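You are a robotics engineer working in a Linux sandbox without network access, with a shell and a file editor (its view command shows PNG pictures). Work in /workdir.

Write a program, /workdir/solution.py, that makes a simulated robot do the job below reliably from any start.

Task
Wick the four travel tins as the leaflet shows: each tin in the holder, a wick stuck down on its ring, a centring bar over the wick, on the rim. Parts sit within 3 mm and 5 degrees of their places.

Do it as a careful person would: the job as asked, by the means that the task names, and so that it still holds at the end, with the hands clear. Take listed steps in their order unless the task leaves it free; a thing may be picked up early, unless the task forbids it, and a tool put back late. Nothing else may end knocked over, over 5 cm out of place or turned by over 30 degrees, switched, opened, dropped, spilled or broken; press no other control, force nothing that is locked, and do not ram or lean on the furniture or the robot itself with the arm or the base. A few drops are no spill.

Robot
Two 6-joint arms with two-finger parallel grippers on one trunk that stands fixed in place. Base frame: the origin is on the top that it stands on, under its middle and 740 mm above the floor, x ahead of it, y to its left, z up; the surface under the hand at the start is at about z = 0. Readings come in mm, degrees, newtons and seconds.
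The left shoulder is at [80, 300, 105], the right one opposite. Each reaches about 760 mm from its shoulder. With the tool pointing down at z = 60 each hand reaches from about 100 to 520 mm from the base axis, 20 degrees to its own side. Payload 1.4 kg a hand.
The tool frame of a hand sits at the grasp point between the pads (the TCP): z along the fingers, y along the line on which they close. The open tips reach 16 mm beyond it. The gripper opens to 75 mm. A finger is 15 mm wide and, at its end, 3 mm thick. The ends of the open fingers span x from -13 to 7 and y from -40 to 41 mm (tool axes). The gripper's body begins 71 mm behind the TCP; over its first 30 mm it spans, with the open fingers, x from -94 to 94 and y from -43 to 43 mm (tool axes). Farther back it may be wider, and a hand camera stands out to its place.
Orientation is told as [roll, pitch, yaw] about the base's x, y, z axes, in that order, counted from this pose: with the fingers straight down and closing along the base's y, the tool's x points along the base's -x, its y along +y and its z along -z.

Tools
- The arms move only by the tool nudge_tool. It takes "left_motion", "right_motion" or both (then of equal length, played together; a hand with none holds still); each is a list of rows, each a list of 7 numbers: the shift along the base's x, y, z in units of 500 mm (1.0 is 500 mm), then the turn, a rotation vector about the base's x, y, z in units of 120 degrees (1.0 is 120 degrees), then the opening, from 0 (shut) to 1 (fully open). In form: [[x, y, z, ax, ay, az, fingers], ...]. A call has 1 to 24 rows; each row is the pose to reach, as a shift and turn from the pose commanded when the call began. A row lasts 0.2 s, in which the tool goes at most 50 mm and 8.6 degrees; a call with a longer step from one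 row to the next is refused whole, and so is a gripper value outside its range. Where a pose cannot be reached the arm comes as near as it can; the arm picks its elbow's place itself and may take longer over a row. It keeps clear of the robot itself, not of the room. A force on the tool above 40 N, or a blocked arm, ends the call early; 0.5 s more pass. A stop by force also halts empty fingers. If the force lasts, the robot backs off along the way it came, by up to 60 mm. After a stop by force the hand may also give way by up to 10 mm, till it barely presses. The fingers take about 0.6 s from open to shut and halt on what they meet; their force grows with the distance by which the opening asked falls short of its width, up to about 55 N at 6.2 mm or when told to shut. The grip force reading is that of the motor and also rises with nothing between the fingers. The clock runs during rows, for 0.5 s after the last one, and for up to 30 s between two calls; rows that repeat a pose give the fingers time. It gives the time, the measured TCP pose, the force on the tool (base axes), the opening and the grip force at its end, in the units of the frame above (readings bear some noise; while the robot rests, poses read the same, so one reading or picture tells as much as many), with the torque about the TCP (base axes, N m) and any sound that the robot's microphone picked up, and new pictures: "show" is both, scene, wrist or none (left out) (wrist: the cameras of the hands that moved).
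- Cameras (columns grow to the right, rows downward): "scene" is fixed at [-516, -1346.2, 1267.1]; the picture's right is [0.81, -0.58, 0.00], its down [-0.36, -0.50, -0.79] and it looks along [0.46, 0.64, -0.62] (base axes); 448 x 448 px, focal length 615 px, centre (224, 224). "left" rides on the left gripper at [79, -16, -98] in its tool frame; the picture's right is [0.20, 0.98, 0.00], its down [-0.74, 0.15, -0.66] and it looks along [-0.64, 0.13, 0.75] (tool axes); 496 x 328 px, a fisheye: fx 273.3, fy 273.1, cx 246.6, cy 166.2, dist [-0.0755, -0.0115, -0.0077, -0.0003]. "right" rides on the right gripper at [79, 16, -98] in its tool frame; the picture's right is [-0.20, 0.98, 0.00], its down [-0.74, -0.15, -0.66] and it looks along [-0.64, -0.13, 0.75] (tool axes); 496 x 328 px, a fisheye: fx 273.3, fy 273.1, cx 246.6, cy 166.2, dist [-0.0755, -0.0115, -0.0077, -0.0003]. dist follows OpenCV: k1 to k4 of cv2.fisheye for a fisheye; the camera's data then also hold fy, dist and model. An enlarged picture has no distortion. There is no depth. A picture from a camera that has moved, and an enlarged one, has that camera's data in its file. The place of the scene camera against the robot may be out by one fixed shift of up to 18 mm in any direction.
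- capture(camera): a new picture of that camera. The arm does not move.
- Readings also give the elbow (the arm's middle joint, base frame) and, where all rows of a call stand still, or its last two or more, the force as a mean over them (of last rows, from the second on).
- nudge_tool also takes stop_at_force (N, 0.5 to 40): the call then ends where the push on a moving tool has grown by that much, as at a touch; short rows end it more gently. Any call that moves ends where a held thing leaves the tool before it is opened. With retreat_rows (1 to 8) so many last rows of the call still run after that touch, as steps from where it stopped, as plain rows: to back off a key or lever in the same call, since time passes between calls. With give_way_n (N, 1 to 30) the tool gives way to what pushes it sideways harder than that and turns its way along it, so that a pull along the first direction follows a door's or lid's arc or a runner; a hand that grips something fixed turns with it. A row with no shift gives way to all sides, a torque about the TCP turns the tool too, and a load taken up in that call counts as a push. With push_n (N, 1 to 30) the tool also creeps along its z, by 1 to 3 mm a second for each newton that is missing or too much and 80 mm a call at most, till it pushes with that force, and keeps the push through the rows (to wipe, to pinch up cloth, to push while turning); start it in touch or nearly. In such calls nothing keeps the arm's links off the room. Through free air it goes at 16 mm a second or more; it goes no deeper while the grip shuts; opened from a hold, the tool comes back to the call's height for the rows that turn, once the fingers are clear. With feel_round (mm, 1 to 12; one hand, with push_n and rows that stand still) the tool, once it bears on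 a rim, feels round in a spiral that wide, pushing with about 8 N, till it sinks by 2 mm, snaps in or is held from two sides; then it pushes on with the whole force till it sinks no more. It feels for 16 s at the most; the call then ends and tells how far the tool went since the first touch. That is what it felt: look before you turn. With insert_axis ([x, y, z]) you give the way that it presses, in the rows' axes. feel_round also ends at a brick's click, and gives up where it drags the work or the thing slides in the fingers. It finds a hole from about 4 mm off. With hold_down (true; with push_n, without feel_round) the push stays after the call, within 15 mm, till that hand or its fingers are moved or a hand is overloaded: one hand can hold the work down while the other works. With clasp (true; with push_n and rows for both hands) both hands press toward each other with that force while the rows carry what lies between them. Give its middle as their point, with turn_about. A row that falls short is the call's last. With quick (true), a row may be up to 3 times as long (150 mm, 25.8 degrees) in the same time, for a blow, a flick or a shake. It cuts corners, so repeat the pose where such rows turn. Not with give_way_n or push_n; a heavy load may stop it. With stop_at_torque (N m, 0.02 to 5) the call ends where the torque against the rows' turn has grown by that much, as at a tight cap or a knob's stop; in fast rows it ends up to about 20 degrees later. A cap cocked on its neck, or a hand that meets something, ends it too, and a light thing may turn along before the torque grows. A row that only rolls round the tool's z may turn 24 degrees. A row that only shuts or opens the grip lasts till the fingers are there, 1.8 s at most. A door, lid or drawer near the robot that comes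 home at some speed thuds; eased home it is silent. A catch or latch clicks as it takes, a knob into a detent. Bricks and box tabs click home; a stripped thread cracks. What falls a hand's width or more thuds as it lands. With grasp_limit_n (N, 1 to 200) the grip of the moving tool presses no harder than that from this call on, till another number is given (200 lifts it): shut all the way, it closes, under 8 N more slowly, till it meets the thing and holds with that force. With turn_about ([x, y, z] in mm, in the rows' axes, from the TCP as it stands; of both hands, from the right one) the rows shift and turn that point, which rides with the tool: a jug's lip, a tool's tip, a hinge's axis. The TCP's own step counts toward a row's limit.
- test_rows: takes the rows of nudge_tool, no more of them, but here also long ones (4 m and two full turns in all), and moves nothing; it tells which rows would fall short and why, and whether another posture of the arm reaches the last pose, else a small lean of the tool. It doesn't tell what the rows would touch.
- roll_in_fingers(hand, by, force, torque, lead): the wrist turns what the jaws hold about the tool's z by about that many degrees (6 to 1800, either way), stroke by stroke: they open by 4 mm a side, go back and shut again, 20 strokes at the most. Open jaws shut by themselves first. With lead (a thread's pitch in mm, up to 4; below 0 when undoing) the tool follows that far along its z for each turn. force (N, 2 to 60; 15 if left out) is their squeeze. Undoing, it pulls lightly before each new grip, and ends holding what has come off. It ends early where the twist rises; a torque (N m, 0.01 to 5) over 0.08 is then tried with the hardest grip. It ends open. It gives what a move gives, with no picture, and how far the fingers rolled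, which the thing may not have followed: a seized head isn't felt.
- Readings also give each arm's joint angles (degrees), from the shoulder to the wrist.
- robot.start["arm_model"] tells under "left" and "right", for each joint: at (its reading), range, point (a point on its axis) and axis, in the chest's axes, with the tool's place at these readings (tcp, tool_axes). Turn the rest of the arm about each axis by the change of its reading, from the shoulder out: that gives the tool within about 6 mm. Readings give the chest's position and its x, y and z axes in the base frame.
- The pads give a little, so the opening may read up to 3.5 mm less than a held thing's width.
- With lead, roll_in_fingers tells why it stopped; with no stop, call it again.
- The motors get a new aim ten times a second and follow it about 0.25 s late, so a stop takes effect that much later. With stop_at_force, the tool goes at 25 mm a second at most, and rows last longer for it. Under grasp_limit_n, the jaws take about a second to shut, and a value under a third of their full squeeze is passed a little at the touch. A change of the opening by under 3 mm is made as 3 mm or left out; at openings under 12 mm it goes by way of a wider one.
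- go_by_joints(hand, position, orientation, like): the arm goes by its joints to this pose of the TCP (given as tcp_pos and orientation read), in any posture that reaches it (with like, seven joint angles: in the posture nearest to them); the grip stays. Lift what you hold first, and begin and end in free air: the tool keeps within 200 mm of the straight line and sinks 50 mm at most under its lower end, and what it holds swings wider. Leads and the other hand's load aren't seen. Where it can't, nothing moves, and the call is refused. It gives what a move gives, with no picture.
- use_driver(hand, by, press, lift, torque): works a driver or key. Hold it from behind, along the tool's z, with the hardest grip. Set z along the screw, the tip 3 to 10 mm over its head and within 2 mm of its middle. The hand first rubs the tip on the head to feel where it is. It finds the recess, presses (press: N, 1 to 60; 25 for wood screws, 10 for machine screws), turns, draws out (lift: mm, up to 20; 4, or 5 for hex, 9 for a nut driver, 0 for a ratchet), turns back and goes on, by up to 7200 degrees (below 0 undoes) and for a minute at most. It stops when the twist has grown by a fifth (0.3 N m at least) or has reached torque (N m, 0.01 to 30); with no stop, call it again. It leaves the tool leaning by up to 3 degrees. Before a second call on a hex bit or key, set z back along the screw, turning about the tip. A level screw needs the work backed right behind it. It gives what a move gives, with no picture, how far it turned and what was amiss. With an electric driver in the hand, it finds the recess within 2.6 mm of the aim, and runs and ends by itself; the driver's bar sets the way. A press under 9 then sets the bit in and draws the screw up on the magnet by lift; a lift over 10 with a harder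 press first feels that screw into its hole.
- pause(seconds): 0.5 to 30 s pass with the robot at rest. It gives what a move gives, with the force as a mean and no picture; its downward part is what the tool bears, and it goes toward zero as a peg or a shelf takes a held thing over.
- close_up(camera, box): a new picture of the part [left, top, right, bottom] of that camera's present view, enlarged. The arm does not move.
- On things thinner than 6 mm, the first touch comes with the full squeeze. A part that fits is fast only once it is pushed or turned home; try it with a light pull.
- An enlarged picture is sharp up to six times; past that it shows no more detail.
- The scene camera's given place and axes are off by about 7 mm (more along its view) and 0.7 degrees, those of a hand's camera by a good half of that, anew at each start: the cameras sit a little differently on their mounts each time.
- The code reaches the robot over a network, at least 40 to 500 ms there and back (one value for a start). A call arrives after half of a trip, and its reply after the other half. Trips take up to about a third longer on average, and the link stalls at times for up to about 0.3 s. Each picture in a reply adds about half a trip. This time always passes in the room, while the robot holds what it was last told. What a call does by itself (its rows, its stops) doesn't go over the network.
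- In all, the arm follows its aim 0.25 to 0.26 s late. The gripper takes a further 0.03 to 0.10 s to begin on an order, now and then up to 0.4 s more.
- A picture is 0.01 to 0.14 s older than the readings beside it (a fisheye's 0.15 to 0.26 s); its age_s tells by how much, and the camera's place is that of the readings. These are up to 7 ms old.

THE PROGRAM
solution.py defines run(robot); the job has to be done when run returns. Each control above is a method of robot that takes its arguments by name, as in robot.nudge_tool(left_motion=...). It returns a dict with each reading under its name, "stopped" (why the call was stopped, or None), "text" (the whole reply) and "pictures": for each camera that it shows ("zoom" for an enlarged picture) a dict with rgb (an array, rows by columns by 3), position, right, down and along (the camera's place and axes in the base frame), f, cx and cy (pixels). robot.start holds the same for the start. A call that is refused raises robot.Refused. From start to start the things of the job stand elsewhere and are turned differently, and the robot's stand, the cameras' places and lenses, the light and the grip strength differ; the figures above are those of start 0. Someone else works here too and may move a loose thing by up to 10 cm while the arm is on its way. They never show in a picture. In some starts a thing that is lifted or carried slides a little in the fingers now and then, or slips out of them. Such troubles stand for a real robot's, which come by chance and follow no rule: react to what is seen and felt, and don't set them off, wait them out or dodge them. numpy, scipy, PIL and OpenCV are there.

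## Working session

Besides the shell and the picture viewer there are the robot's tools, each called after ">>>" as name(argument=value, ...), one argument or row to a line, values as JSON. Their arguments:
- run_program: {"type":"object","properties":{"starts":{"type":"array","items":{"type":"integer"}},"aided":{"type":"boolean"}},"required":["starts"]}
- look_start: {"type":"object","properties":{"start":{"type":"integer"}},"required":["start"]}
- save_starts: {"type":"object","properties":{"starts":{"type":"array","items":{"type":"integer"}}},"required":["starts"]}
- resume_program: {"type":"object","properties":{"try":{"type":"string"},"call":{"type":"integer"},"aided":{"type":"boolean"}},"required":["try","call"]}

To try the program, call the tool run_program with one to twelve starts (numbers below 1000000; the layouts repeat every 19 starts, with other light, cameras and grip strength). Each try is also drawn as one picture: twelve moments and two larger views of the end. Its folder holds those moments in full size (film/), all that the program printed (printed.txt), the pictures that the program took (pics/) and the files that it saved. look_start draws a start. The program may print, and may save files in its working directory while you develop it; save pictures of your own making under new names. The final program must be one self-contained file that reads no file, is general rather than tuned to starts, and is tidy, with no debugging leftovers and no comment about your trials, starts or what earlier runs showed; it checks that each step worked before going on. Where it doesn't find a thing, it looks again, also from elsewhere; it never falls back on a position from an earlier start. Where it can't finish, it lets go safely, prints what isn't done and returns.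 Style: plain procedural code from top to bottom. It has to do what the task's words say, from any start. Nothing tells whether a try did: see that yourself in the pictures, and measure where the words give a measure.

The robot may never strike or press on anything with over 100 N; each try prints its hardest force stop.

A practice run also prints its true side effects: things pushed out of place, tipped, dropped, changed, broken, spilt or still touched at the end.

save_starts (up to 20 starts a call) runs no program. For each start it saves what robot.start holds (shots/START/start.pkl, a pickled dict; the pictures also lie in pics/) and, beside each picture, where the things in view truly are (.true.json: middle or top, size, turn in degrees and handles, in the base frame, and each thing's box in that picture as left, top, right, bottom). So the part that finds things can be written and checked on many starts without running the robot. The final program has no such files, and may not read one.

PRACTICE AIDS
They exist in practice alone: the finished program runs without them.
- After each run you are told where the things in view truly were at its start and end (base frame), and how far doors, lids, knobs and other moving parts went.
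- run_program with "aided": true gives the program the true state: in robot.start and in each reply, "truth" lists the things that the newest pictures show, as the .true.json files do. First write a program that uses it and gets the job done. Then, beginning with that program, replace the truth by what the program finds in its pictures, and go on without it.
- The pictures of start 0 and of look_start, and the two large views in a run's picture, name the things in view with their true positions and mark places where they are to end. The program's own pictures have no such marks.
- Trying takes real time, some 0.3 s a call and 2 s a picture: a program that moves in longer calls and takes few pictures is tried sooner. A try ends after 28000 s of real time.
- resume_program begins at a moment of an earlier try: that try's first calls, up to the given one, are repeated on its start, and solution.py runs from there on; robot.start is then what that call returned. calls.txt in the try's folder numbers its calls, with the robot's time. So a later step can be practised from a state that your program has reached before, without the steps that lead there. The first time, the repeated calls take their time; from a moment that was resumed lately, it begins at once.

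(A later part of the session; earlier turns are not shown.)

```bash
cd /workdir/dev; cat p6_steps.py
```

```text
# ---------------------------------------------------------------- looking over the table

# Poses about an arm's base: distance, angle towards the other arm, height, turn of the tool and its tilt.
OUTLOOKS = [(230, -45, 170, 85, 0), (200, -70, 170, 0, 2), (200, -35, 170, 0, 2), (200, 0, 170, 0, 2), (200, 30, 170, 0, 2),
            (210, 55, 170, 15, 2), (230, 45, 170, -85, 0), *((330, angle, 210, 0, 18) for angle in (60, 35, 10, -15, -40, -65))]
DRAWN_BACK, PARKED = (240, -20, 180, 0, 5), (240, -60, 180, 0, 5)


def around(hand, distance, angle, height, turned, tilt):
    side = 1 if hand == "right" else -1
    return tool_pose(base_of(hand) + turn([0, 0, side * angle]) @ [distance, 0, height], side * (angle + turned), tilt)


def park(hand):
    if not ARMS[hand]["parked"]:
        travel(hand, around(hand, *PARKED))
        ARMS[hand]["parked"] = True


def survey():
    """Look over the whole table with both hands, learn the arms' errors from the holder, and find the parts."""
    views = {hand: [] for hand in HANDS}
    for hand in HANDS:
        move(hand, around(hand, *DRAWN_BACK))
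    for hand in HANDS:
        set_fingers(hand, 75)
        for outlook in [*OUTLOOKS, PARKED]:
            swing(hand, posture(hand, around(hand, *outlook))[0][0])
            if outlook != PARKED:
                views[hand].append(look(hand))
        ARMS[hand]["parked"] = True
        find_fingertips(hand, views[hand])
        calibrate(hand)
        learn_table_colour(hand, views[hand])
    every = views["left"] + views["right"]
    for view in every:
        update_camera(view)
    holders = spot_holder(every)
    if not holders:
        raise Setback("the holder was not found")
    WORLD["holder"] = holders[0][1] @ frame(rotation=turn([0, 0, -90]))
    points = apply(WORLD["holder"], np.vstack([edge[0] for edge in holder_edges()]))

    def shown(view):
        places = project(view, points)
        visible = in_picture(view, places) & (sample(colour_classes(view)[..., SEEN], places) > 0)
        return (visible * 300 / np.linalg.norm(points - view["camera"][:3, 3], axis=1)).sum()

    for view in sorted(every, key=shown, reverse=True):
        if shown(view) > 30:
            sight_holder(view)
    if not all(ARMS[hand]["views"] for hand in HANDS):
        raise Setback("the holder's edges were not made out")
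    for view in every:
        update_camera(view)
    for kind in KINDS:
        take_stock(kind, every)
    map_clutter(every)


def ground(position):
    """The height of what a loose thing stands on at this place."""
    blocks = np.array(blocks_of([]))
    return max([0.0, *blocks[distances(np.r_[position[:2], 0], blocks) <= 0, -1]])


def upright(pose, height):
    return frame([*pose[:2, 3], height], turn([0, 0, bearing(pose[:, 0])]))


def loose(kind):
    return [thing for thing in WORLD["things"] if thing["kind"] == kind and thing["pocket"] is None]


def take_stock(kind, views, middle=TABLE_MIDDLE, half=TABLE_HALF):
    """Put what the views show within a window in the place of the loose things that were noted there."""
    if kind == "wick":
        plates = spot_plate(views, middle, np.add(half, 150))
        WORLD["plate"] = plates[0][1] if plates else WORLD["plate"]
    gone = [thing for thing in loose(kind) if (abs(thing["pose"][:2, 3] - middle[:2]) < half).all()]
    WORLD["things"] = [thing for thing in WORLD["things"] if not any(thing is each for each in gone)]
    for _, pose in KINDS[kind]["spot"](views, middle, np.add(half, 50)):
        known = [thing for thing in WORLD["things"] if thing["kind"] == kind]
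        if len(known) < 4 and all(np.linalg.norm(thing["pose"][:2, 3] - pose[:2, 3]) > 30 for thing in known):
            failures = [thing["failures"] for thing in gone if np.linalg.norm(thing["pose"][:2, 3] - pose[:2, 3]) < 30]
            WORLD["things"].append({"kind": kind, "pose": upright(pose, ground(pose[:3, 3])), "pocket": None, "failures": sum(failures)})


def look_again(kind, place=None):
    """Look anew for things of a kind, round a place or else all over the table."""
    outlooks = [(hand, around(hand, *outlook)) for hand in HANDS for outlook in OUTLOOKS]
    if place is not None:
        def off_target(outlook):
            camera = outlook[1] @ ARMS[outlook[0]]["mount"]
            aim = camera[:3, 3] - camera[:3, 2] * camera[2, 3] / camera[2, 2] * 0.75
            return np.linalg.norm(aim[:2] - place[:2])
        hand = min(HANDS, key=lambda hand: np.linalg.norm(place - base_of(hand)) + 100 * ARMS[hand]["parked"])
        own = [outlook for outlook in outlooks if outlook[0] == hand]
        outlooks = [outlook for outlook in own if off_target(outlook) <= sorted(map(off_target, own))[3]]
    views = []
    for hand, pose in outlooks:
        park(HANDS[hand == "left"])
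        set_fingers(hand, 75)
        travel(hand, pose)
        views.append(look(hand))
    take_stock(kind, views, *(() if place is None else (place, (130, 130))))


# ---------------------------------------------------------------- taking and putting down

def size_up(hand, thing):
    """Measure a thing that stands in front of the hand, and learn from its height. Tells whether it is there."""
    view = look_closer(hand, np.vstack(bodies_of(thing)), 16)
    guess = upright(thing["pose"], ground(thing["pose"][:3, 3]))
    pose, share = measure(view, thing["kind"], guess, (5, 5, 3.5, 0.6, 0.6, 6))
    note("size_up", share, difference(pose, guess))
    if share < 0.5:
        return False
    seen = inverse(view["camera"]) @ pose
    learn_from(view, np.array([0, 0, guess[2, 3] - pose[2, 3], 0, 0, 0]), np.diag([1e5, 1e5, 3, 1e5, 1e5, 1e5]))
    thing["pose"] = view["camera"] @ seen
    return True


def close_on(hand, thing):
    """Shut the fingers on a thing, which they draw to their middle."""
    set_fingers(hand, 0, grasp_limit_n=30)
    if not grips(hand, thing["kind"]):
        raise Setback(f"the fingers missed the {thing['kind']}")
    thing["grip"] = inverse(true_pose(hand)) @ thing["pose"]
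    thing["grip"][1, 3] = 0
    thing["pocket"] = None
    ARMS[hand]["held"] = thing


def take(hand, thing, turned, tilt):
    kind = thing["kind"]
    park(HANDS[hand == "left"])
    set_fingers(hand, KINDS[kind]["opening"])
    travel(hand, backed_off(grip_pose(kind, thing["pose"], turned, tilt)))
    if not size_up(hand, thing):
        raise Setback(f"the {kind} is not where it was")
    goal = grip_pose(kind, thing["pose"], turned, tilt)
    settle(hand, backed_off(goal, 40), 3)
    move(hand, goal, stop_at_force=14)
    there = size_up(hand, thing)
    goal = grip_pose(kind, thing["pose"], turned, tilt)
    if not there or np.linalg.norm(goal[:3, 3] - true_pose(hand)[:3, 3]) > 9:
        move(hand, backed_off(true_pose(hand), 45))
        raise Setback(f"the {kind} is not between the fingers")
    settle(hand, goal, 1.5)
    close_on(hand, thing)
    tool = true_pose(hand)
    follow(hand, [reading_for(hand, pose) for pose in (shifted(tool, [0, 0, 10]), backed_off(tool, 30), backed_off(tool))])


def measure_held(view, thing):
    """Find how the thing sits in the fingers by now."""
    tool = view["camera"] @ inverse(ARMS[view["hand"]]["mount"])
    for sizes in ((1.5, 0.7, 2, 0.8, 1, 6), (5, 1, 6, 2, 10, 14)):
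        pose, share = measure(view, thing["kind"], tool @ thing["grip"], sizes, pivot=tool)
        note("held", share, difference(inverse(tool) @ pose, thing["grip"]))
        if share > 0.55:
            thing["pose"], thing["grip"] = pose, inverse(tool) @ pose
            return


def measure_tin(view, index, bodies):
    """The pose of the tin in a pocket, lined up with the holder, or None if it is not there."""
    guess = seat("tin", index)
    pose, share = measure(view, "tin", guess, (2.5, 2.5, 1.5, 0.5, 0.5, 0.1), bodies)
    note("tin", share, difference(pose, guess))
    return frame(pose[:3, 3], guess[:3, :3]) if share > 0.45 else None


def aim(hand, place, index, gap):
    """Bring the held thing to a gap above its place, as the hand's camera shows both. Gives the place as seen."""
    thing = ARMS[hand]["held"]
    kind = thing["kind"]
    for _ in range(3):
        points = np.vstack(bodies_of(thing))
        if index is not None and kind == "tin":
            holder = sight_holder(look(hand))
            note("holder", None if holder is None else difference(holder, WORLD["holder"]))
            place = place if holder is None else frame(seat(kind, index, holder)[:3, 3], place[:3, :3])
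        elif index is not None:
            points = np.vstack([points, *bodies_of(in_pocket(index)["tin"])])
        view = look_closer(hand, points)
        measure_held(view, thing)
        if index is not None and kind != "tin":
            tin = measure_tin(view, index, bodies_of(thing))
            place = place if tin is None else frame(apply(tin, [0, 0, KINDS[kind]["seat"] - POCKET_FLOOR]), place[:3, :3])
        if KINDS[kind]["period"] < 180:
            place = upright(frame(place[:3, 3], thing["pose"][:3, :3]), place[2, 3])
        goal = shifted(place, [0, 0, gap]) @ inverse(thing["grip"])
        miss = difference(shifted(place, [0, 0, gap]), thing["pose"])
        note("aim", gap, miss, dict(kind=kind, pose=thing["pose"], place=place, camera=view["camera"]))
        settle(hand, goal, 2)
        if np.linalg.norm(miss) < 6:
            break
    return place


def lower(hand, place, gaps, force):
    """Ease the held thing down through these gaps, then on till it bears. Gives how far above the place it ends."""
    thing = ARMS[hand]["held"]
    for gap in gaps:
        move(hand, shifted(place, [0, 0, gap]) @ inverse(thing["grip"]))
    note("crept", difference(thing["pose"], place))
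    for beyond in (4, 6, 8):
        reply = move(hand, shifted(place, [0, 0, -beyond]) @ inverse(thing["grip"]), stop_at_force=force)
        height = thing["pose"][2, 3] - place[2, 3]
        note("lower", bool(reply["stopped"]), difference(thing["pose"], place), reply[hand + "_wrist_force"])
        if reply["stopped"] and (height < 3.5 or beyond > 4):
            break
    return height


def let_go(hand):
    thing, ARMS[hand]["held"] = ARMS[hand]["held"], None
    set_fingers(hand, KINDS[thing["kind"]]["opening"])
    move(hand, backed_off(true_pose(hand)))


def sits_right(hand, thing, index):
    """Look whether a thing that was let go sits as it should in a pocket."""
    kind = thing["kind"]
    place = seat(kind, index)
    if kind == "tin":
        holder = sight_holder(look(hand))
        place = place if holder is None else seat(kind, index, holder)
    view = look_closer(hand, np.vstack([*bodies_of(thing), apply(seat("tin", index), KINDS["tin"]["bodies"][0])]))
    if kind != "tin":
        tin = measure_tin(view, index, bodies_of(thing))
        place = place if tin is None else shifted(tin, [0, 0, KINDS[kind]["seat"] - POCKET_FLOOR])
    pose, share = measure(view, kind, upright(thing["pose"], place[2, 3]), (2, 2, 1.5 if kind == "tin" else 0.3, 2, 2, 6))
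    miss = apply(inverse(place), pose[:3, 3])
    lean = np.degrees(np.arccos(min(1, pose[:3, 2] @ place[:3, 2])))
    twist = wrap(bearing(pose[:, 0]) - bearing(place[:, 0]), 180) if kind == "bar" else 0
    note("sits", share, miss, lean, twist, dict(kind=kind, pose=pose, place=place, camera=view["camera"]))
    if share < 0.45:
        raise Setback(f"the {kind} is not seen in its place")
    thing["pose"] = pose
    return np.hypot(*miss[:2]) < 2.3 and abs(miss[2]) < 4 and lean < 4.5 and abs(twist) < 3.5


def put_in(hand, index):
    """Put the held thing in its place in a pocket."""
    thing = ARMS[hand]["held"]
    kind = thing["kind"]
    high, low, entry = KINDS[kind]["gaps"]
    place = best_putting(hand, seat(kind, index), index, high)
    travel(hand, shifted(place, [0, 0, high]) @ inverse(thing["grip"]))
    place = aim(hand, place, index, high)
    move(hand, shifted(place, [0, 0, low]) @ inverse(thing["grip"]), stop_at_force=8)
    for _ in range(4):
        place = aim(hand, place, index, low)
        if lower(hand, place, range(low - 2, entry - 1, -2), 8) < 4:
            tool = true_pose(hand)
            thing["pocket"] = index
            let_go(hand)
            if sits_right(hand, thing, index) or kind == "wick":
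                return
            move(hand, tool, stop_at_force=14)
            close_on(hand, thing)
        move(hand, shifted(place, [0, 0, low]) @ inverse(thing["grip"]))
    move(hand, shifted(place, [0, 0, high]) @ inverse(thing["grip"]))
    raise Setback(f"the {kind} does not go into its place")


def put_down(hand, pose):
    """Set the held thing down at a pose outside the holder."""
    thing = ARMS[hand]["held"]
    place = best_putting(hand, pose, None, 50)
    travel(hand, shifted(place, [0, 0, 50]) @ inverse(thing["grip"]))
    lower(hand, aim(hand, place, None, 12), [], 5)
    let_go(hand)


def free_hands(origin):
    """Set down what is held, a wick where it came from, and draw the fingers back from the work."""
    for hand in HANDS:
        thing = ARMS[hand]["held"]
        if thing:
            put_down(hand, origin if thing["kind"] == "wick" else (free_places(thing, [hand]) + [origin])[0])
        elif ARMS[hand]["opening"] == 0:
            set_fingers(hand, WORLD["now"][hand + "_opening"] + 30)


def fill_pockets(kind, after):
    """Put a thing of this kind in each pocket that has had the kinds before it."""
    searches = 0
    for _ in range(14):
        pockets = [index for index in range(4) if set(in_pocket(index)) == set(after)]
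        plan = plan_transfer(kind, loose(kind), pockets) if pockets and loose(kind) else None
        if plan is None:
            if not pockets or searches == 2:
                return
            searches += 1
            look_again(kind)
            continue
        hand, thing, turned, tilt, pose, index = plan
        note("PLAN", kind, hand, thing["pose"][:2, 3], turned, tilt, pose[:2, 3], index)
        origin = thing["pose"]
        try:
            take(hand, thing, turned, tilt)
            if index is None:
                put_down(hand, pose)
            else:
                put_in(hand, index)
        except Setback as setback:
            print(f"Trying again: {setback}.")
            thing.update(pocket=None, failures=thing["failures"] + 1)
            free_hands(origin)
            look_again(kind, thing["pose"][:3, 3])


def run(robot):
    WORLD.update(robot=robot, now=robot.start, things=[], plate=frame([0, 0, -1000]))
    for hand in HANDS:
        set_up_arm(hand)
    survey()
    note("STOCK", [len(loose(kind)) for kind in KINDS])
    kinds = list(KINDS)
    for step, kind in enumerate(kinds):
        fill_pockets(kind, kinds[:step])
    for hand in HANDS:
        park(hand)
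```

```bash
cd /workdir/dev; cat p2_edges.py p3_find.py
```

```text
# ---------------------------------------------------------------- fitting shapes to edges

# How an edge shows: colour weights, and whether it is a step down outwards or any step.
WOOD_EDGE = (0.8, 0.2, 0.0, "down")
HOLE_EDGE = (-0.8, -0.2, 0.0, "down")
RIM_EDGE = (0.0, 0.2, 0.8, "down")
LIGHT_EDGE = (0.33, 0.33, 0.33, "down")
DARK_EDGE = (-0.33, -0.33, -0.33, "down")
ORANGE_EDGE = (0.7, -0.9, 0.0, "down")
ANY_EDGE = (1.0, 1.0, 1.0, "any")


def circle(centre, radius, count, look_as):
    angle = (np.arange(count) + 0.5) * 2 * np.pi / count
    outward = np.c_[np.cos(angle), np.sin(angle), np.zeros(count)]
    return centre + radius * outward, np.cross([0, 0, 1], outward), look_as


def line(start, end, count, look_as):
    start, end = np.array(start, float), np.array(end, float)
    share = (np.arange(count)[:, None] + 0.5) / count
    return start + share * (end - start), np.tile(unit(end - start), (count, 1)), look_as


def rectangle(half_x, half_y, height, spacing, look_as):
    corners = np.array([[half_x, -half_y, height], [half_x, half_y, height], [-half_x, half_y, height], [-half_x, -half_y, height]])
    return [line(a, b, int(np.linalg.norm(b - a) / spacing), look_as) for a, b in zip(corners, np.roll(corners, -1, 0))]


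def only(edge, keep):
    return edge[0][keep], edge[1][keep], edge[2]


def outline_mask(view, bodies, grow=3):
    """Mask of the picture's parts that these convex sets of points cover."""
    mask = np.zeros(view["rgb"].shape[:2], np.uint8)
    for body in bodies:
        points = apply(inverse(view["camera"]), body)
        if points[:, 2].max() > 10:
            places = np.clip(pixels(view, points), -3000, 3000)
            cv2.fillConvexPoly(mask, cv2.convexHull(np.round(places - 0.5).astype(np.int32)), 1)
    return cv2.dilate(mask, np.ones((2 * grow + 1, 2 * grow + 1), np.uint8)) > 0


def cylinder(radius, low, high, count=16):
    return np.vstack([circle([0, 0, z], radius, count, None)[0] for z in (low, high)])


def hand_mask(view):
    """Where the hand's own fingers and body, or the lens's rim, hide the room."""
    hand = view["hand"]
    tool = view["camera"] @ inverse(ARMS[hand]["mount"])
    half = view["opening"] / 2
    sections = [(16, -3, 6.5, 3), (-4, -13, 7.5, 8), (-30, -30, 9, 21), (-52, -45, 10, 32), (-71, -58, 10, 32)]
    bodies = []
    for side in (-1, 1):
        rings = [[(x, side * (half + y), z) for x in (back, front) for y in (0, thick)] for z, back, front, thick in sections]
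        bodies += [apply(tool, a + b) for a, b in zip(rings, rings[1:])]
    bodies += [apply(tool, [(x, y, z) for x in (-60, 15) for y in (edge, edge + 20) for z in (-69, -95)]) for edge in range(-60, 60, 20)]
    mask = outline_mask(view, bodies, int(round(view["f"] / 130)))
    if view.get("model") == "fisheye":
        rows, columns = np.indices(mask.shape)
        mask |= np.hypot(columns - view["cx"], rows - view["cy"]) > 246
    return mask


def joined(edges):
    """The points, tangents and looks of all these edges."""
    looks = [edge[2] for edge in edges for _ in edge[0]]
    return np.vstack([edge[0] for edge in edges]), np.vstack([edge[1] for edge in edges]), looks


def edges_in_picture(view, points, tangents):
    """For edge points in the camera's frame, their places and the directions along and across the edge."""
    places = pixels(view, points)
    along = unit(pixels(view, points + 0.1 * tangents) - places)
    return places, along, along[..., ::-1] * [-1, 1]


def colours_at(image, places):
    return np.stack([sample(image[..., channel], places) for channel in range(3)], -1)


def edge_strength(steps, looks):
    """How well colour steps, in one row for each edge point, fit the edges' looks."""
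    weights, any_step = np.array([each[:3] for each in looks]), np.array([each[3] == "any" for each in looks])
    return np.where(any_step[:, None], np.linalg.norm(steps, axis=-1) / 1.7, (steps * weights[:, None]).sum(-1))


def rough_fits(view, edges, poses, blur):
    """How near the edges come to those of the blurred picture, at each of many poses in the camera's frame."""
    points, tangents, looks = joined(edges)
    turns = poses[:, :3, :3].transpose(0, 2, 1)
    places, _, outward = edges_in_picture(view, points @ turns + poses[:, None, :3, 3], tangents @ turns)
    image = cv2.GaussianBlur(view["image"], (0, 0), blur)
    steps = colours_at(image, places - blur * outward) - colours_at(image, places + blur * outward)
    return np.tanh(abs(edge_strength(steps.transpose(1, 0, 2), looks)) / (0.25 * image.mean())).mean(0)


def find_edges(view, points, tangents, looks, reach, hidden):
    """For each model point (in the camera's frame), the picture's edge nearest across it."""
    places, along, outward = edges_in_picture(view, points, tangents)
    offsets = np.arange(-reach - 2, reach + 2.01, 0.5)
    grid = places[:, None] + outward[:, None] * offsets[:, None]
    profile = sum(colours_at(view["image"], grid + k * along[:, None]) for k in (-1.2, 0, 1.2)) / 3
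    response = edge_strength(profile[:, 2:-6] - profile[:, 6:-2], looks)
    offsets = offsets[4:-4]
    peak = np.zeros(response.shape, bool)
    peak[:, 1:-1] = (response[:, 1:-1] >= response[:, :-2]) & (response[:, 1:-1] > response[:, 2:])
    peak &= sample(hidden.astype(np.uint8), grid[:, 4:-4]) == 0
    best = np.clip(np.where(peak, response * np.exp(-0.7 * (offsets / reach) ** 2), 0).argmax(1), 1, len(offsets) - 2)
    rows = np.arange(len(points))
    before, at, after = (response[rows, best + k] for k in (-1, 0, 1))
    offset = offsets[best] + 0.25 * np.clip((before - after) / np.minimum(before - 2 * at + after, -1e-6), -1, 1)
    visible = in_picture(view, places, 4) & (points[:, 2] > 10) & (sample(hidden.astype(np.uint8), places) == 0)
    found = visible & peak[rows, best] & (at > 2 + 0.04 * profile.mean((1, 2)))
    return places + outward * offset[:, None], outward, found, visible


def fit_shape(view, edges, placing, spread, reaches, hidden, start=None, noise=1.2):
    """Find the parameters with which placing(parameters) puts the edges, in the camera's frame, on those of the picture.

    spread is the parameters' covariance beforehand. Gives the parameters, the information that the picture adds,
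    the number of edge points that agree and their share of the visible ones."""
    points, tangents, looks = joined(edges)
    prior = np.linalg.inv(spread)
    values = np.zeros(len(prior)) if start is None else np.array(start, float)
    for reach in reaches:
        pose = placing(values)
        targets, outward, found, visible = find_edges(view, apply(pose, points), tangents @ pose[:3, :3].T, looks, reach, hidden)

        def misses(values):
            return ((pixels(view, apply(placing(values), points[found])) - targets[found]) * outward[found]).sum(1)

        rates = np.array([misses(values + step) - misses(values) for step in 0.01 * np.eye(len(values))]).T / 0.01
        for scale in (reach / 2, reach / 3, reach / 4, reach / 5):
            miss = misses(values)
            weight = 1 / (1 + (miss / max(scale, 0.5)) ** 2) ** 2 / noise ** 2
            information = rates.T @ (rates * weight[:, None])
            values = values - np.linalg.solve(information + prior, rates.T @ (weight * miss) + prior @ values)
    agree = int((np.abs(misses(values)) < max(0.8, 0.3 * view["f"] / np.linalg.norm(placing(values)[:3, 3]))).sum())
    return values, information, agree, agree / max(visible.sum(), 1)


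def pocket(index):
    """Middle of a pocket, on the table's level."""
    return apply(WORLD["holder"], [0, (index - 1.5) * POCKET_PITCH, 0])


def holder_edges():
    edges = rectangle(45, 195, HOLDER_TOP, 6, WOOD_EDGE)
    edges += [circle([32 * a, 182 * b, HOLDER_TOP + 0.3], 3.9, 8, ANY_EDGE) for a in (-1, 1) for b in (-1, 1)]
    for index in range(4):
        if not in_pocket(index):
            edges.append(circle([0, (index - 1.5) * POCKET_PITCH, HOLDER_TOP], POCKET_RADIUS, 40, HOLE_EDGE))
    return edges


def update_camera(view):
    view["camera"] = model_cameras(view["hand"], [view], ARMS[view["hand"]]["errors"])[0]


def learn_from(view, change, spread):
    """Learn the arm's errors from a view whose camera was found off by a change, with this covariance."""
    sighting = {"angles": view["angles"], "read": view["read"], "camera": nudged(view["camera"], change), "spread": spread}
    ARMS[view["hand"]]["views"].append(sighting)
    calibrate(view["hand"])
    update_camera(view)


def sight_holder(view):
    """Find the holder's edges in a view and learn from them. Gives its pose as seen from there, or None."""
    hand = view["hand"]
    update_camera(view)
    hidden = hand_mask(view) | outline_mask(view, [body for thing in WORLD["things"] for body in bodies_of(thing)])
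    rates = camera_rates(hand, [view])[1][0]
    spread = rates @ ARMS[hand]["spread"] @ rates.T + np.diag(VIEW_SCATTER ** 2)
    guess = view["camera"]

    def placing(change):
        return inverse(nudged(guess, change)) @ WORLD["holder"]

    doubt = view["f"] * (np.radians(np.sqrt(np.trace(spread[3:, 3:]))) + np.sqrt(np.trace(spread[:3, :3])) / 300)
    reaches = [reach for reach in (24, 16, 10) if reach < 3 * doubt] + [6, 4, 3, 2, 2]
    starts = np.random.default_rng(0).multivariate_normal(np.zeros(6), spread, int(min(doubt // 2, 14)))
    fits = [fit_shape(view, holder_edges(), placing, spread, reaches, hidden, start) for start in [None, *starts]]
    change, information, agree, share = max(fits, key=lambda fit: fit[2])
    if share < 0.65 or agree < (130 if doubt > 10 else 50):
        return None
    own_spread = np.linalg.inv(information + 1e-4 * np.eye(6))
    own_change = own_spread @ (information + np.linalg.inv(spread)) @ change
    learn_from(view, own_change, own_spread)
    return view["camera"] @ placing(change)


def find_fingertips(hand, views):
    """Where the open fingers' tips lie in the camera's frame, from the mean of several pictures."""
    view, mount = views[0], ARMS[hand]["nominal mount"]
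    mean = np.mean([each["rgb"] for each in views], 0).max(2).astype(np.float32)
    places = []
    for tip in apply(inverse(mount), fingertips()):
        corner = (pixels(view, tip) - [32, 28]).astype(int)
        patch = cv2.resize(mean[corner[1]:corner[1] + 72, corner[0]:corner[0] + 64], None, fx=6, fy=6, interpolation=cv2.INTER_CUBIC)
        threshold = np.percentile(patch, [8, 45]).mean()
        for _ in range(2):
            _, labels, stats, _ = cv2.connectedComponentsWithStats((patch < threshold).astype(np.uint8))
            rows, columns = np.nonzero(labels == 1 + stats[1:, 4].argmax())
            top = rows < rows.min() + 15
            x, y = int(columns[top].mean()), int(rows[top].mean())
            threshold = np.percentile(patch[max(0, y - 36):y + 48, max(0, x - 36):x + 36], [8, 65]).mean()
        places.append(corner + (np.array([columns[top].mean(), rows[top].mean()]) + 0.5) / 6)
    ways = rays(view, places)
    across = mount[:3, :3].T @ [0, 2 * FINGERTIP[1], 0]
    lengths, miss = np.linalg.lstsq(np.c_[-ways[0], ways[1]], across, rcond=None)[:2]
    tips = ways * lengths[:, None]
    if miss[0] < 1.5 ** 2 and np.linalg.norm(apply(mount, tips) - fingertips(), axis=1).max() < 20:
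        ARMS[hand]["tips"] = tips


# ---------------------------------------------------------------- finding things by colour

GREEN, GREY, WARM, REDNESS, LIGHT, SEEN = range(6)
TABLE_MIDDLE, TABLE_HALF = (300, 0), (440, 840)


def learn_table_colour(hand, views):
    colours = np.vstack([view["image"][~hand_mask(view)][::7] for view in views])
    green = (colours[:, 1] > 1.1 * colours[:, 0]) & (colours[:, 1] > colours[:, 2]) & (colours[:, 1] > 25)
    ARMS[hand]["table colour"] = np.median(colours[green], 0)


def colour_classes(view):
    """Layers for the colours and the brightness, told against the table's, and for what the hand does not hide."""
    if "classes" not in view:
        logs = np.log((view["image"] + 3) / (ARMS[view["hand"]]["table colour"] + 3))
        light = logs[..., 1]
        red, blue = logs[..., 0] - light, logs[..., 2] - light
        seen = ~hand_mask(view)
        lit = logs.max(-1) > -0.55
        grey = (red < 0.53) & (blue > -0.21)
        layers = [(red < 0.17) & (light > -1.0), (red >= 0.17) & grey & lit, (red >= 0.17) & ~grey & lit,
                  np.clip(red, 0, 1) * lit, np.clip((light + 1) / 2.5, 0, 1), 1]
        view["classes"] = np.stack([layer * seen * 255 for layer in layers], -1).astype(np.uint8)
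    return view["classes"]


def top_view(views, height, middle=TABLE_MIDDLE, half=TABLE_HALF, cell=2):
    """The places of a level grid, and the share of each colour that the views show there."""
    axes = [np.arange(centre - span, centre + span + 1, cell) for centre, span in zip(middle[:2], half)]
    grid = np.stack(np.meshgrid(*axes, [height], indexing="ij"), -1)[:, :, 0].astype(np.float32)
    shares = np.zeros((*grid.shape[:2], 6), np.float32)
    for view in views:
        points = apply(inverse(view["camera"]), grid)
        places = (pixels(view, points) - 0.5).astype(np.float32)
        distance = np.linalg.norm(points, axis=-1)
        weight = (300 / distance) ** 5 * (points[..., 2] > 0.4 * distance)
        classes = colour_classes(view)
        shares += np.dstack([cv2.remap(classes[..., k:k + 3].copy(), places, None, cv2.INTER_LINEAR) for k in (0, 3)]) * weight[..., None] / 255
    return grid, shares / (shares[..., SEEN:] + 0.002)


def stencil(half_length, half_width, yaw, cell, round_ends=False):
    """A turned rectangle, or a disc, that sums to one."""
    reach = int(np.hypot(half_length, half_width) / cell) + 1
    x, y = np.mgrid[-reach:reach + 1, -reach:reach + 1] * cell
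    along, across = turn([0, 0, -yaw])[:2, :2] @ [x.ravel(), y.ravel()]
    inside = half_length - np.hypot(along, across) if round_ends else np.minimum(half_length - abs(along), half_width - abs(across))
    return np.clip(inside / cell + 0.5, 0, 1).reshape(x.shape).astype(np.float32)


def best_places(grid, scores, least, apart):
    """Poses at the peaks of score maps, one map for each yaw, the best first."""
    yaws = list(scores)
    stack = np.array([scores[yaw] for yaw in yaws])
    score, found = stack.max(0), []
    while score.max() > least and len(found) < 12:
        peak = np.unravel_index(score.argmax(), score.shape)
        found.append((float(score[peak]), frame([*grid[peak][:2], 0], turn([0, 0, yaws[stack[:, peak[0], peak[1]].argmax()]]))))
        score = np.where(np.linalg.norm(grid - grid[peak], axis=-1) < apart, 0, score)
    return found


def shape_means(shares, inside, outside, size, band, yaw, cell, round_ends=False):
    """At each place the mean of some layers within a shape, and of others in a band round it."""
    near, far = (stencil(size[0] + width, size[1] + width, yaw, cell, round_ends) for width in band)
    kernels = stencil(*size, yaw, cell, round_ends), far - np.pad(near, (len(far) - len(near)) // 2)
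    means = []
    for layers, kernel in zip((inside, outside), kernels):
        part, seen = (cv2.filter2D(shares[..., chosen].sum(-1), -1, kernel / kernel.sum(), borderType=cv2.BORDER_CONSTANT)
                      for chosen in (layers, [SEEN]))
        means.append(part / np.maximum(seen, 0.75))
    return np.array(means)


def spot_holder(views):
    grid, shares = top_view(views, HOLDER_TOP, cell=5)
    scores = {yaw: shape_means(shares, [GREY, WARM], [GREEN], (195, 45), (6, 26), yaw, 5).prod(0) for yaw in range(0, 180, 2)}
    return best_places(grid, scores, 0.5, 200)


def spot_tins(views, *window):
    grid, shares = top_view(views, TIN_HEIGHT, *window)
    score = shape_means(shares, [GREY], [GREEN, WARM], (27, 27), (4, 12), 0, 2, True).prod(0)
    return best_places(grid, {0: score}, 0.55, 50)


def spot_bars(views, *window):
    grid, shares = top_view(views, 10, *window)
    on_table = cv2.blur(shares[..., GREEN], (70, 70)) > 0.15
    scores = {}
    for yaw in range(0, 180, 6):
        bar, around = shape_means(shares, [REDNESS], [REDNESS], (34, 6), (5, 11), yaw, 2)
        scores[yaw] = (bar - around) * (bar > 0.5) * on_table
    return best_places(grid, scores, 0.46, 45)


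def spot_plate(views, *window):
    grid, shares = top_view(views, PLATE_TOP, *window, cell=4)
    scores = {yaw: shape_means(shares, [GREY, WARM], [GREEN], (98, 28), (4, 12), yaw, 4).prod(0) for yaw in range(0, 180, 3)}
    return best_places(grid, scores, 0.62, 150)


def spot_wicks(views, *window):
    grid, shares = top_view(views, PLATE_TOP + 1, *window)
    tab, around = shape_means(shares, [LIGHT], [LIGHT], (6, 6), (3, 8), 0, 2, True)
    on_plate = shape_means(shares, [GREY, WARM], [GREY, WARM], (6, 6), (3, 8), 0, 2, True).prod(0)
    on_plate *= (abs(apply(inverse(WORLD["plate"]), grid)[..., :2]) < (92, 22)).all(-1)
    return best_places(grid, {0: (around - tab) * 5 * on_plate ** 4}, 0.4, 25)
```

```bash
cd /workdir/dev; cat p4_measure.py p5_plan.py dbg.py; cat build.sh sub.py show.py
```

```text
# ---------------------------------------------------------------- measuring things closely

def tin_edges(eye):
    """The edges of a tin that an eye at this place of the tin's frame sees."""
    rim = circle([0, 0, TIN_HEIGHT], TIN_RADIUS, 96, RIM_EDGE)
    far = unit(rim[0][:, :2]) @ unit(eye[:2]) < -0.7
    edges = [only(rim, ~far), (*only(rim, far)[:2], ANY_EDGE)]
    for ring in (circle([0, 0, TIN_FLOOR], RING_OUTSIDE, 32, DARK_EDGE), circle([0, 0, TIN_FLOOR], RING_INSIDE, 32, LIGHT_EDGE)):
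        edges.append(only(ring, np.hypot(*seen_at(eye, ring[0], TIN_HEIGHT).T[:2]) < TIN_RADIUS - 2))
    return edges


def flank_edges(eye, radius, low, high, count, look_as):
    """The two sides of an upright rod."""
    side = radius * unit(np.cross([0, 0, 1], eye))
    return [line(side + [0, 0, low], side + [0, 0, high], count, look_as), line([0, 0, high] - side, [0, 0, low] - side, count, look_as)]


def tip_edge(eye):
    """The rounded end of a wick."""
    centre = np.array([0, 0, WICK_LENGTH - WICK_RADIUS])
    side = unit(np.cross([0, 0, 1], eye - centre))
    up = np.cross(unit(eye - centre), side)
    angle = np.linspace(-0.8, 0.8, 7)[:, None]
    return centre + WICK_RADIUS * (up * np.cos(angle) + side * np.sin(angle)), side * np.cos(angle) - up * np.sin(angle), ANY_EDGE


def wick_edges(eye):
    tab = circle([0, 0, TAB_TOP], TAB_RADIUS, 64, ANY_EDGE)
    facing = unit(tab[0][:, :2]) @ unit(eye[:2])
    return [only(tab, (facing < 0.5) & (facing > -0.95)), tip_edge(eye), *flank_edges(eye, WICK_RADIUS, 10, WICK_LENGTH - 4, 24, ANY_EDGE)]


def seen_at(eye, points, height):
    """Where the lines of sight through these points pass a height."""
    return points + (eye - points) * (height - points[:, 2:]) / (eye[2] - points[:, 2:])


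def bar_edges(eye):
    """The outline of a bar, and the top of its hub."""
    top = circle([0, 0, BAR_HEIGHT], HUB_RADIUS, 40, ANY_EDGE)
    far = top[0][:, :2] @ eye[:2] < HUB_RADIUS ** 2
    edges = [only(top, ~far & (np.arange(40) % 2 == 0)), circle([0, 0, BAR_HEIGHT], HOLE_RADIUS, 10, DARK_EDGE)]
    for edge in [(*only(top, far)[:2], ORANGE_EDGE), *flank_edges(eye, HUB_RADIUS, ARM_TOP, BAR_HEIGHT, 6, ORANGE_EDGE)]:
        edges.append(only(edge, abs(seen_at(eye, edge[0], ARM_TOP - 1)[:, 1]) > ARM_HALF_WIDTH + 2))
    for points, tangents, look_as in rectangle(ARM_LENGTH, ARM_HALF_WIDTH, ARM_TOP, 1.6, ORANGE_EDGE):
        facing = (eye - points[0]) @ np.cross(tangents[0], [0, 0, 1])
        if facing > 0 and abs(tangents[0, 1]) > 0.5:
            points[:, 2] = 0
        elif facing > 10:
            look_as = WOOD_EDGE
        hub = np.min([np.hypot(*seen_at(eye, points, height).T[:2]) for height in np.linspace(ARM_TOP, BAR_HEIGHT, 6)], 0)
        edges.append(only((points, tangents, look_as), hub > HUB_RADIUS + 2))
    return edges


def box(half_x, half_y, low, high):
    return np.array([(a * half_x, b * half_y, z) for a in (-1, 0, 1) for b in (-1, 1) for z in (low, high)])


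# For each kind of thing: its edges and convex bodies; the blocks that it fills (half length, half width, rounding, height);
# the opening to take it with and the widths read on it; the height of the fingertips on it and the tool's best tilt;
# the turn that leaves it the same; its height in a pocket; and the gaps over that place to arrive at, to aim from and to be in by.
KINDS = {
    "tin": {"edges": tin_edges, "spot": spot_tins, "bodies": [cylinder(TIN_RADIUS, 0, TIN_HEIGHT)],
            "blocks": [(0, 0, TIN_RADIUS, TIN_HEIGHT)], "opening": 75, "width": (50, 61), "tips": 15, "tilt": 5,
            "period": 15, "seat": POCKET_FLOOR, "gaps": (52, 17, 9)},
    "wick": {"edges": wick_edges, "spot": spot_wicks,
             "bodies": [cylinder(TAB_RADIUS, 0, TAB_TOP, 8), *(cylinder(WICK_RADIUS, z, z + 22, 3) for z in (0, 34, 68))],
             "blocks": [(0, 0, 3, WICK_LENGTH)], "opening": 24, "width": (0.6, 4), "tips": 53, "tilt": 11,
             "period": 15, "seat": POCKET_FLOOR + TIN_FLOOR, "gaps": (55, 8, 0)},
    "bar": {"edges": bar_edges, "spot": spot_bars,
            "bodies": [box(ARM_LENGTH, ARM_HALF_WIDTH, 0, ARM_TOP), cylinder(HUB_RADIUS, 0, BAR_HEIGHT, 8)],
            "blocks": [(ARM_LENGTH, ARM_HALF_WIDTH, 0, ARM_TOP), (0, 0, HUB_RADIUS, BAR_HEIGHT)], "opening": 36, "width": (14.5, 20),
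            "tips": 4.5, "tilt": 5, "period": 180, "seat": POCKET_FLOOR + TIN_HEIGHT - LIP_DEPTH, "gaps": (72, 13, 5)},
}


def bodies_of(thing):
    return [apply(thing["pose"], body) for body in KINDS[thing["kind"]]["bodies"]]


def in_pocket(index):
    """The things that have been put in a pocket, by their kind."""
    return {thing["kind"]: thing for thing in WORLD["things"] if thing["pocket"] == index}


def measure(view, kind, guess, sizes, bodies=(), pivot=None):
    """A thing's pose in a view and the share of its edges found, from a guess and the doubt in it (mm and degrees, about a pivot)."""
    pivot = frame(guess[:3, 3]) if pivot is None else pivot
    to_pivot, from_pivot = inverse(view["camera"]) @ pivot, inverse(pivot) @ guess

    def placing(change):
        return to_pivot @ frame(change[:3], turn(change[3:])) @ from_pivot

    def edges_at(change):
        return KINDS[kind]["edges"](inverse(placing(change))[:3, 3])

    hidden = hand_mask(view) | outline_mask(view, bodies)
    scale = view["f"] / np.linalg.norm(placing(np.zeros(6))[:3, 3])
    starts = np.random.default_rng(0).normal(size=(int(60 * sizes[0] ** 2), 6)) * sizes
    rough = rough_fits(view, edges_at(np.zeros(6)), np.array([placing(start) for start in starts]), 1.2 * scale)
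    reaches = [max(3, round(scale * reach)) for reach in (2.5, 1.6, 1, 0.7, 0.5, 0.5)]
    fits = [fit_shape(view, edges_at(start), placing, np.diag(np.square(sizes)), reaches, hidden, start)
            for start in [np.zeros(6), *starts[np.argsort(-rough)[:4]]]]
    change, _, agree, share = max(fits, key=lambda fit: fit[2])
    return view["camera"] @ placing(change), share if agree >= 25 else 0


# ---------------------------------------------------------------- planning

TURNS, TILTS = np.arange(0, 360, 15), np.array([-20, -10, 0, 6, 11, 17, 23, 29, 35])
NO_WAY, DETOUR = 1000.0, 60.0


def hand_balls(hand, opening):
    """Balls (x, y, z, radius) in the tool's frame that the hand fills."""
    finger = [(2, 2, 13, 3), (-1, 3, 3, 6), (-5, 6, -10, 10), (-11, 10, -28, 17), (-18, 14, -48, 23), (-25, 15, -62, 27)]
    balls = [(x, side * (opening / 2 + y), z, radius) for x, y, z, radius in finger for side in (-1, 1)]
    balls += [(x, side * 18, -92, 31) for x in (-20, -65) for side in (-1, 1)]
    return np.array(balls + [(-44, 0, -135, 40), (-44, 0, -175, 45), (35, 0, -105, 25), (*ARMS[hand]["mount"][:2, 3], -105, 30)])


def blocks_of(things):
    """What stands on the table, as rows of x, y, yaw, half length, half width, rounding and top."""
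    placed = [(WORLD["holder"], (45, 195, 0, HOLDER_TOP)), (WORLD["plate"], (100, 30, 0, PLATE_TOP))]
    placed += [(thing["pose"], block) for thing in things for block in KINDS[thing["kind"]]["blocks"]]
    return [(*pose[:2, 3], bearing(pose[:, 0]), *block[:3], pose[2, 3] + block[3]) for pose, block in placed]


def distances(points, blocks):
    """From each point to each block."""
    x, y, yaw, length, width, rounding, top = np.array(blocks).T
    east, north = points[..., :1] - x, points[..., 1:2] - y
    along = abs(east * np.cos(np.radians(yaw)) + north * np.sin(np.radians(yaw))) - length
    across = abs(north * np.cos(np.radians(yaw)) - east * np.sin(np.radians(yaw))) - width
    beside = np.hypot(np.maximum(along, 0), np.maximum(across, 0)) - rounding
    above = points[..., 2:] - top
    return np.hypot(np.maximum(beside, 0), np.maximum(above, 0)) + np.minimum(np.maximum(beside, above), 0)


def map_clutter(views):
    """Note how far each place lies from what is neither bare table nor a part of the job."""
    grid, shares = top_view(views, 0, cell=5)
    known = distances(grid, blocks_of(WORLD["things"])).min(-1) < 14
    other = (shares[..., SEEN] - shares[..., GREEN] > 0.6) & ~known
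    other = cv2.morphologyEx(other.astype(np.uint8), cv2.MORPH_OPEN, np.ones((11, 11), np.uint8)) > 0
    WORLD["clutter"] = 5 * (distance_transform_edt(~other) - distance_transform_edt(other))
    WORLD["seen"] = shares[..., SEEN]


def from_map(name, points):
    cells = (points[..., :2] - TABLE_MIDDLE + TABLE_HALF) / 5
    return map_coordinates(WORLD[name], np.moveaxis(cells, -1, 0), order=1, mode="nearest")


def crowding(hand, poses, balls, things):
    """For each tool pose a cost for coming near to anything, and the least clearance."""
    points = balls[:, :3] @ poses[:, :3, :3].transpose(0, 2, 1) + poses[:, None, :3, 3]
    other = HANDS[hand == "left"]
    robot = [(*base_of(hand)[:2], 0, 0, 0, 53, 135), (*base_of(other)[:2], 0, 0, 0, 65, 450),
             (*(base_of(hand) + base_of(other))[:2] / 2 - [60, 0], 0, 0, 0, 50, 600)]
    clear = (distances(points, blocks_of(things) + robot) - balls[:, 3:]).min(1)
    beside = from_map("clutter", points) - balls[:, 3]
    clear = np.c_[clear, (beside + points[..., 2] / 2.7).min(1) - 3]
    cost = np.square(np.maximum(0, 20 - clear)).sum(1) / 8 + np.maximum(0, 25 - beside.min(1)) / 6
    return cost, clear.min(1)


def pose_costs(hand, tools, shifts, opening, things):
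    """A cost for each tool pose, by its joint limits and its clearance there and at some shifts from there."""
    poses = np.array([tools] * len(shifts))
    for row, shift in zip(poses, shifts):
        row[:, :3, 3] += shift
    angles, margin = posture(hand, poses.reshape(-1, 4, 4))
    cost, clear = crowding(hand, poses.reshape(-1, 4, 4), hand_balls(hand, opening), things)
    cost += np.square(np.maximum(0, 9 - margin)) / 2 + np.square(angles[:, 5] / 40) + NO_WAY * ((margin < 2) | (clear < 0))
    return cost.reshape(len(shifts), -1).max(0)


def grip_pose(kind, pose, turned, tilt):
    """The tool's pose on an upright thing. Unless in line with a bar, the fingers stay above its arms."""
    tips = KINDS[kind]["tips"] if turned % KINDS[kind]["period"] == 0 else ARM_TOP + 2
    pads = tips + 8 * np.cos(np.radians(tilt)) + 6 * abs(np.sin(np.radians(tilt)))
    return tool_pose(pose[:3, 3] + [0, 0, pads], bearing(pose[:, 0]) + turned, tilt) @ frame([0, 0, -8])


def backed_off(tool, by=52):
    return tool @ frame([0, 0, -by])


def grip_costs(hand, kind, pose, things, gap=0):
    """Costs of all turns and tilts of the tool on a thing at this pose, which is carried to or from a gap above it."""
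    if np.linalg.norm(pose[:3, 3] - base_of(hand)) > 640:
        return np.full((len(TURNS), len(TILTS)), NO_WAY)
    tools = np.array([grip_pose(kind, pose, turned, tilt) for turned in TURNS for tilt in TILTS])
    shifts = [0, -52 * tools[:, :3, 2], [0, 0, max(gap, 12)]]
    costs = pose_costs(hand, tools, shifts, KINDS[kind]["opening"], things)
    for neighbour in (thing for thing in things if thing["kind"] == kind == "wick"):
        apart = neighbour["pose"][:3, 3] - pose[:3, 3]
        costs += 25 * ((abs(tools[:, :3, 1] @ apart) < 20) & (np.linalg.norm(apart) < 70))
    return costs.reshape(len(TURNS), len(TILTS))


def best_grip(kind, taking, putting):
    """The cost, turn and tilt of the best grip for both taking a thing and putting it down, in any of its like turns."""
    like = range(0, len(TURNS), KINDS[kind]["period"] // 15)
    costs = taking + np.min([np.roll(putting, step, 0) for step in like], 0) + np.square((TILTS - KINDS[kind]["tilt"]) / 5)
    costs += 8 * (TURNS % KINDS[kind]["period"] > 0)[:, None]
    turned, tilt = np.unravel_index(costs.argmin(), costs.shape)
    return costs[turned, tilt], TURNS[turned], TILTS[tilt]


def others(thing=None, index=None):
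    """All things but this one and those in this pocket."""
    return [each for each in WORLD["things"] if each is not thing and (index is None or each["pocket"] != index)]


def seat(kind, index, holder=None):
    """The pose that a thing is to have in a pocket."""
    return (WORLD["holder"] if holder is None else holder) @ frame([0, (index - 1.5) * POCKET_PITCH, KINDS[kind]["seat"]])


def plan_transfer(kind, things, pockets):
    """Choose the next thing and its pocket. Gives the hand, the thing, the turn and tilt of the grip, and the pose and pocket to go to."""
    taking = [{hand: grip_costs(hand, kind, thing["pose"], others(thing)) for hand in HANDS} for thing in things]
    putting = [{hand: grip_costs(hand, kind, seat(kind, index), others(index=index), KINDS[kind]["gaps"][0]) for hand in HANDS}
               for index in pockets]
    plans = [[min((*best_grip(kind, take[hand], put[hand]), hand) for hand in HANDS) for put in putting] for take in taking]
    costs = np.array([[plan[0] for plan in row] for row in plans]) + [[20 * thing["failures"]] for thing in things]
    pairs = sorted(zip(*linear_sum_assignment(np.minimum(costs, 2 * DETOUR))), key=lambda pair: costs[pair])
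    for row, column in pairs:
        cost, turned, tilt, hand = plans[row][column]
        if cost > DETOUR and kind != "wick":
            detour = plan_detour(things[row], taking[row], putting[column])
            if detour[0] + DETOUR / 2 < min(cost, NO_WAY):
                return detour[1:]
        if cost < NO_WAY:
            return hand, things[row], turned, tilt, seat(kind, pockets[column]), pockets[column]
    return None


def free_places(thing, hands):
    """Poses on bare table for setting a thing down, those handiest to these hands first."""
    places = np.array([(x, y, 0.0) for x in range(100, 480, 20) for y in range(-600, 600, 20)])
    room = np.minimum(distances(places, blocks_of(others(thing))).min(1), from_map("clutter", places) - 20)
    cost = sum(np.square((np.linalg.norm(places - base_of(hand), axis=1) - 310) / 60) for hand in hands)
    cost += np.square(np.maximum(0, 85 - room) / 10)
    cost[(room < 50) | (from_map("seen", places) < 0.9)] = np.inf
    poses = []
    while cost.min() < np.inf and len(poses) < 3:
        place = places[cost.argmin()]
        poses.append(frame(place, turn([0, 0, bearing(place - base_of(hands[-1]))])))
        cost[np.linalg.norm(places - place, axis=1) < 70] = np.inf
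    return poses


def plan_detour(thing, taking, putting):
    """The best plan for setting a thing down on the way, to be taken anew; its cost comes first."""
    kind, plans = thing["kind"], [(NO_WAY,)]
    for giver in (hand for hand in HANDS if taking[hand].min() < NO_WAY):
        taker = min(HANDS, key=lambda hand: best_grip(kind, 0, putting[hand])[0])
        for pose in free_places(thing, (giver, taker)):
            cost, turned, tilt = best_grip(kind, taking[giver], grip_costs(giver, kind, pose, others(thing), 40))
            cost += best_grip(kind, grip_costs(taker, kind, pose, others(thing)), putting[taker])[0]
            plans.append((cost, giver, thing, turned, tilt, pose, None))
    return min(plans, key=lambda plan: plan[0])


def best_putting(hand, pose, index, gap):
    """Of the like turns of a pose, the one in which the hand can best put down what it holds."""
    thing = ARMS[hand]["held"]
    poses = np.array([pose @ frame(rotation=turn([0, 0, angle])) for angle in range(0, 360, KINDS[thing["kind"]]["period"])])
    tools = poses @ inverse(thing["grip"])
    costs = pose_costs(hand, tools, [0, -52 * tools[:, :3, 2], [0, 0, gap]], KINDS[thing["kind"]]["opening"], others(thing, index))
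    if costs.min() > 1.5 * NO_WAY:
        raise Setback(f"the {thing['kind']} cannot be put down as it is held")
    return poses[costs.argmin()]


def swing(hand, angles):
    """Go to these joint readings, turning all joints evenly."""
    start = read_angles(hand)
    poses = forward(hand, np.linspace(start, angles, 9))[0]
    steps = np.array([difference(*pair) for pair in zip(poses[1:], poses)])
    count = 8 * max(np.linalg.norm(steps[:, :3], axis=1).max() / 36, np.linalg.norm(steps[:, 3:], axis=1).max() / 7)
    follow(hand, forward(hand, np.linspace(start, angles, int(count) + 2)[1:])[0])


def drawn_in(hand, pose, height, pull):
    """Joint readings for a pose that is raised to a height and pulled towards the middle of the arm's reach."""
    out = (pose[:3, 3] - base_of(hand)) * [1, 1, 0]
    shift = unit(out) * np.clip(270 - np.linalg.norm(out), -pull, pull) + [0, 0, max(0, height - pose[2, 3])]
    limits = ARMS[hand]["range"]
    return np.clip(posture(hand, shifted(pose, shift))[0][0], limits[:, 0] + 2.5, limits[:, 1] - 2.5)


def travel(hand, goal):
    """Go to a pose by the best of several routes over what stands on the table."""
    arm = ARMS[hand]
    arm["parked"] = False
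    balls = hand_balls(hand, WORLD["now"][hand + "_opening"])
    if arm["held"]:
        load = apply(arm["held"]["grip"], np.vstack(KINDS[arm["held"]["kind"]]["bodies"]))
        balls = np.vstack([balls, np.c_[load, np.ones(len(load))]])
    start, end = read_angles(hand), drawn_in(hand, goal, 0, 0)
    routes = [[start, end]]
    for height in (0, 105, 150, 205):
        first, last = ([drawn_in(hand, pose, height, pull) for pull in (0, 50, 150)] for pose in (true_pose(hand), goal))
        routes += [[start, a, b, end] for a in first for b in last]

    def route_cost(route):
        counts = [int(abs(b - a).max() / 2.5) + 2 for a, b in zip(route, route[1:])]
        poses = true_poses(hand, np.vstack([np.linspace(a, b, count) for a, b, count in zip(route, route[1:], counts)]), arm["errors"])
        cost, clear = crowding(hand, poses, balls, others(arm["held"]))
        lowest = (poses[:, 2, :3] @ balls[:, :3].T + poses[:, 2, 3:] - balls[:, 3]).min(1)
        cost += np.square(np.maximum(0, 48 - lowest)) / 8 + 200 * (clear < 4)
        steps = np.linalg.norm(np.diff(poses[:, :3, 3], axis=0), axis=1) + np.linalg.norm(np.diff(poses[:, :3, 0], axis=0), axis=1) * 80
        return steps @ (2 + cost[1:]) + 60 * len(route)

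    for angles in min(routes, key=route_cost)[1:]:
        if abs(angles - read_angles(hand)).max() > 1:
            swing(hand, angles)


import pickle as _pk, traceback as _tb, time as _time
np.set_printoptions(suppress=True,linewidth=200,precision=1)
_LOG=[]; _NOTES=[]; _VIEWS=[]
_call=call
def call(name, **a):
    r=_call(name, **a)
    _LOG.append((name,a,{k:v for k,v in r.items() if k not in('pictures','arm_model')}))
    if r.get('stopped') and 'stop_at_force' not in a: note('STOPPED',r['stopped'])
    extra=[l for l in r['text'].split('\n') if not l.startswith(('left_','right_','chest','clock','stop')) and 'joints allow' not in l and l.strip()]
    if extra and name=='nudge_tool': note('TEXT',extra)
    return r
_RECS=[]
def note(*a):
    if isinstance(a[-1],dict): _RECS.append(dict(a[-1],tag=a[0],args=a[1:-1],n=len(_LOG),v=len(_VIEWS)-1,truth=_LOG[-1][2].get('truth'))); a=a[:-1]
    _NOTES.append(f"{len(_LOG)} v{len(_VIEWS)-1} t{WORLD['now']['clock']:.0f} "+' '.join(f'{x:.2f}' if isinstance(x,float) else str(x) for x in a))
_as_view=as_view
def as_view(hand,picture):
    v=_as_view(hand,picture); v['n']=len(_LOG)
    d={k:x for k,x in v.items() if k!='image'}; d['mount']=ARMS[hand]['mount'].copy(); d['errors']=ARMS[hand]['errors'].copy(); d['things']=[dict(t) for t in WORLD['things']]
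    d['rgb']=cv2.imencode('.png',v['rgb'])[1]
    _VIEWS.append(d)
    return v
_print=print
def print(*a): note('PRINT',*a); _print(len(_LOG),*a)
_run=run
def run(robot):
    t0=_time.process_time()
    try: _run(robot)
    except Exception: print(_tb.format_exc()[-700:])
    finally:
        _print('clock',WORLD['now']['clock'],'calls',len(_LOG),'views',len(_VIEWS),'cpu',round(_time.process_time()-t0))
        open('notes.txt','w').write('\n'.join(_NOTES)+'\n')
        _pk.dump(dict(log=_LOG,recs=_RECS,views=_VIEWS,arms={h:{k:v for k,v in a.items() if k!='views'} for h,a in ARMS.items()},world={k:v for k,v in WORLD.items() if k not in('robot','now')}),open('log.pkl','wb'))
cd /workdir/dev; cat p[0-9]_*.py dbg.py > ../solution.py; python3 -c "import ast;ast.parse(open('../solution.py').read())"; python3 -m pyflakes ../solution.py 2>/dev/null | grep -v redefinition
def sub(f,*pairs):
    s=open(f).read()
    for a,b in zip(pairs[::2],pairs[1::2]):
        assert s.count(a)==1,(f,a,s.count(a)); s=s.replace(a,b)
    open(f,'w').write(s)
def between(f,a,b,new):
    s=open(f).read(); i=s.index(a); j=s.index(b,i+1) if b else len(s); open(f,'w').write(s[:i]+new+s[j:])
from off import *
def setup(run):
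    m=load(); D=views('/workdir/runs/'+run); init(m,int(run.split('start')[1])); m.WORLD.update(D['world'])
    for h in m.HANDS: m.ARMS[h].update(D['arms'][h])
    return m,D
def use(m,v): m.ARMS[v['hand']]['mount']=v['mount']; m.ARMS[v['hand']]['errors']=v['errors']; m.WORLD['things']=v['things']
def edges(m,v,kind,p): return m.apply(p,np.vstack([e[0] for e in m.KINDS[kind]['edges'](m.apply(m.inverse(p),v['camera'][:3,3]))]))
if __name__=='__main__':
    ims=[]; cols=3
    for a in sys.argv[1:]:
        if 'start' in a: m,D=setup(a); continue
        if a[0]=='c': cols=int(a[1:]); continue
        v=D['views'][int(a.rstrip('r'))]; use(m,v); sc=400/v['rgb'].shape[1]; im=cv2.resize(v['rgb'][:,:,::-1],None,fx=sc,fy=sc,interpolation=cv2.INTER_AREA)
        if a[-1]!='r':
            for t in v['things']: dots(m,v,edges(m,v,t['kind'],t['pose'])[::2],im,sc)
        cv2.putText(im,a,(3,14),0,0.5,(0,255,255),1); ims.append(im)
    mont(ims,cols)
```

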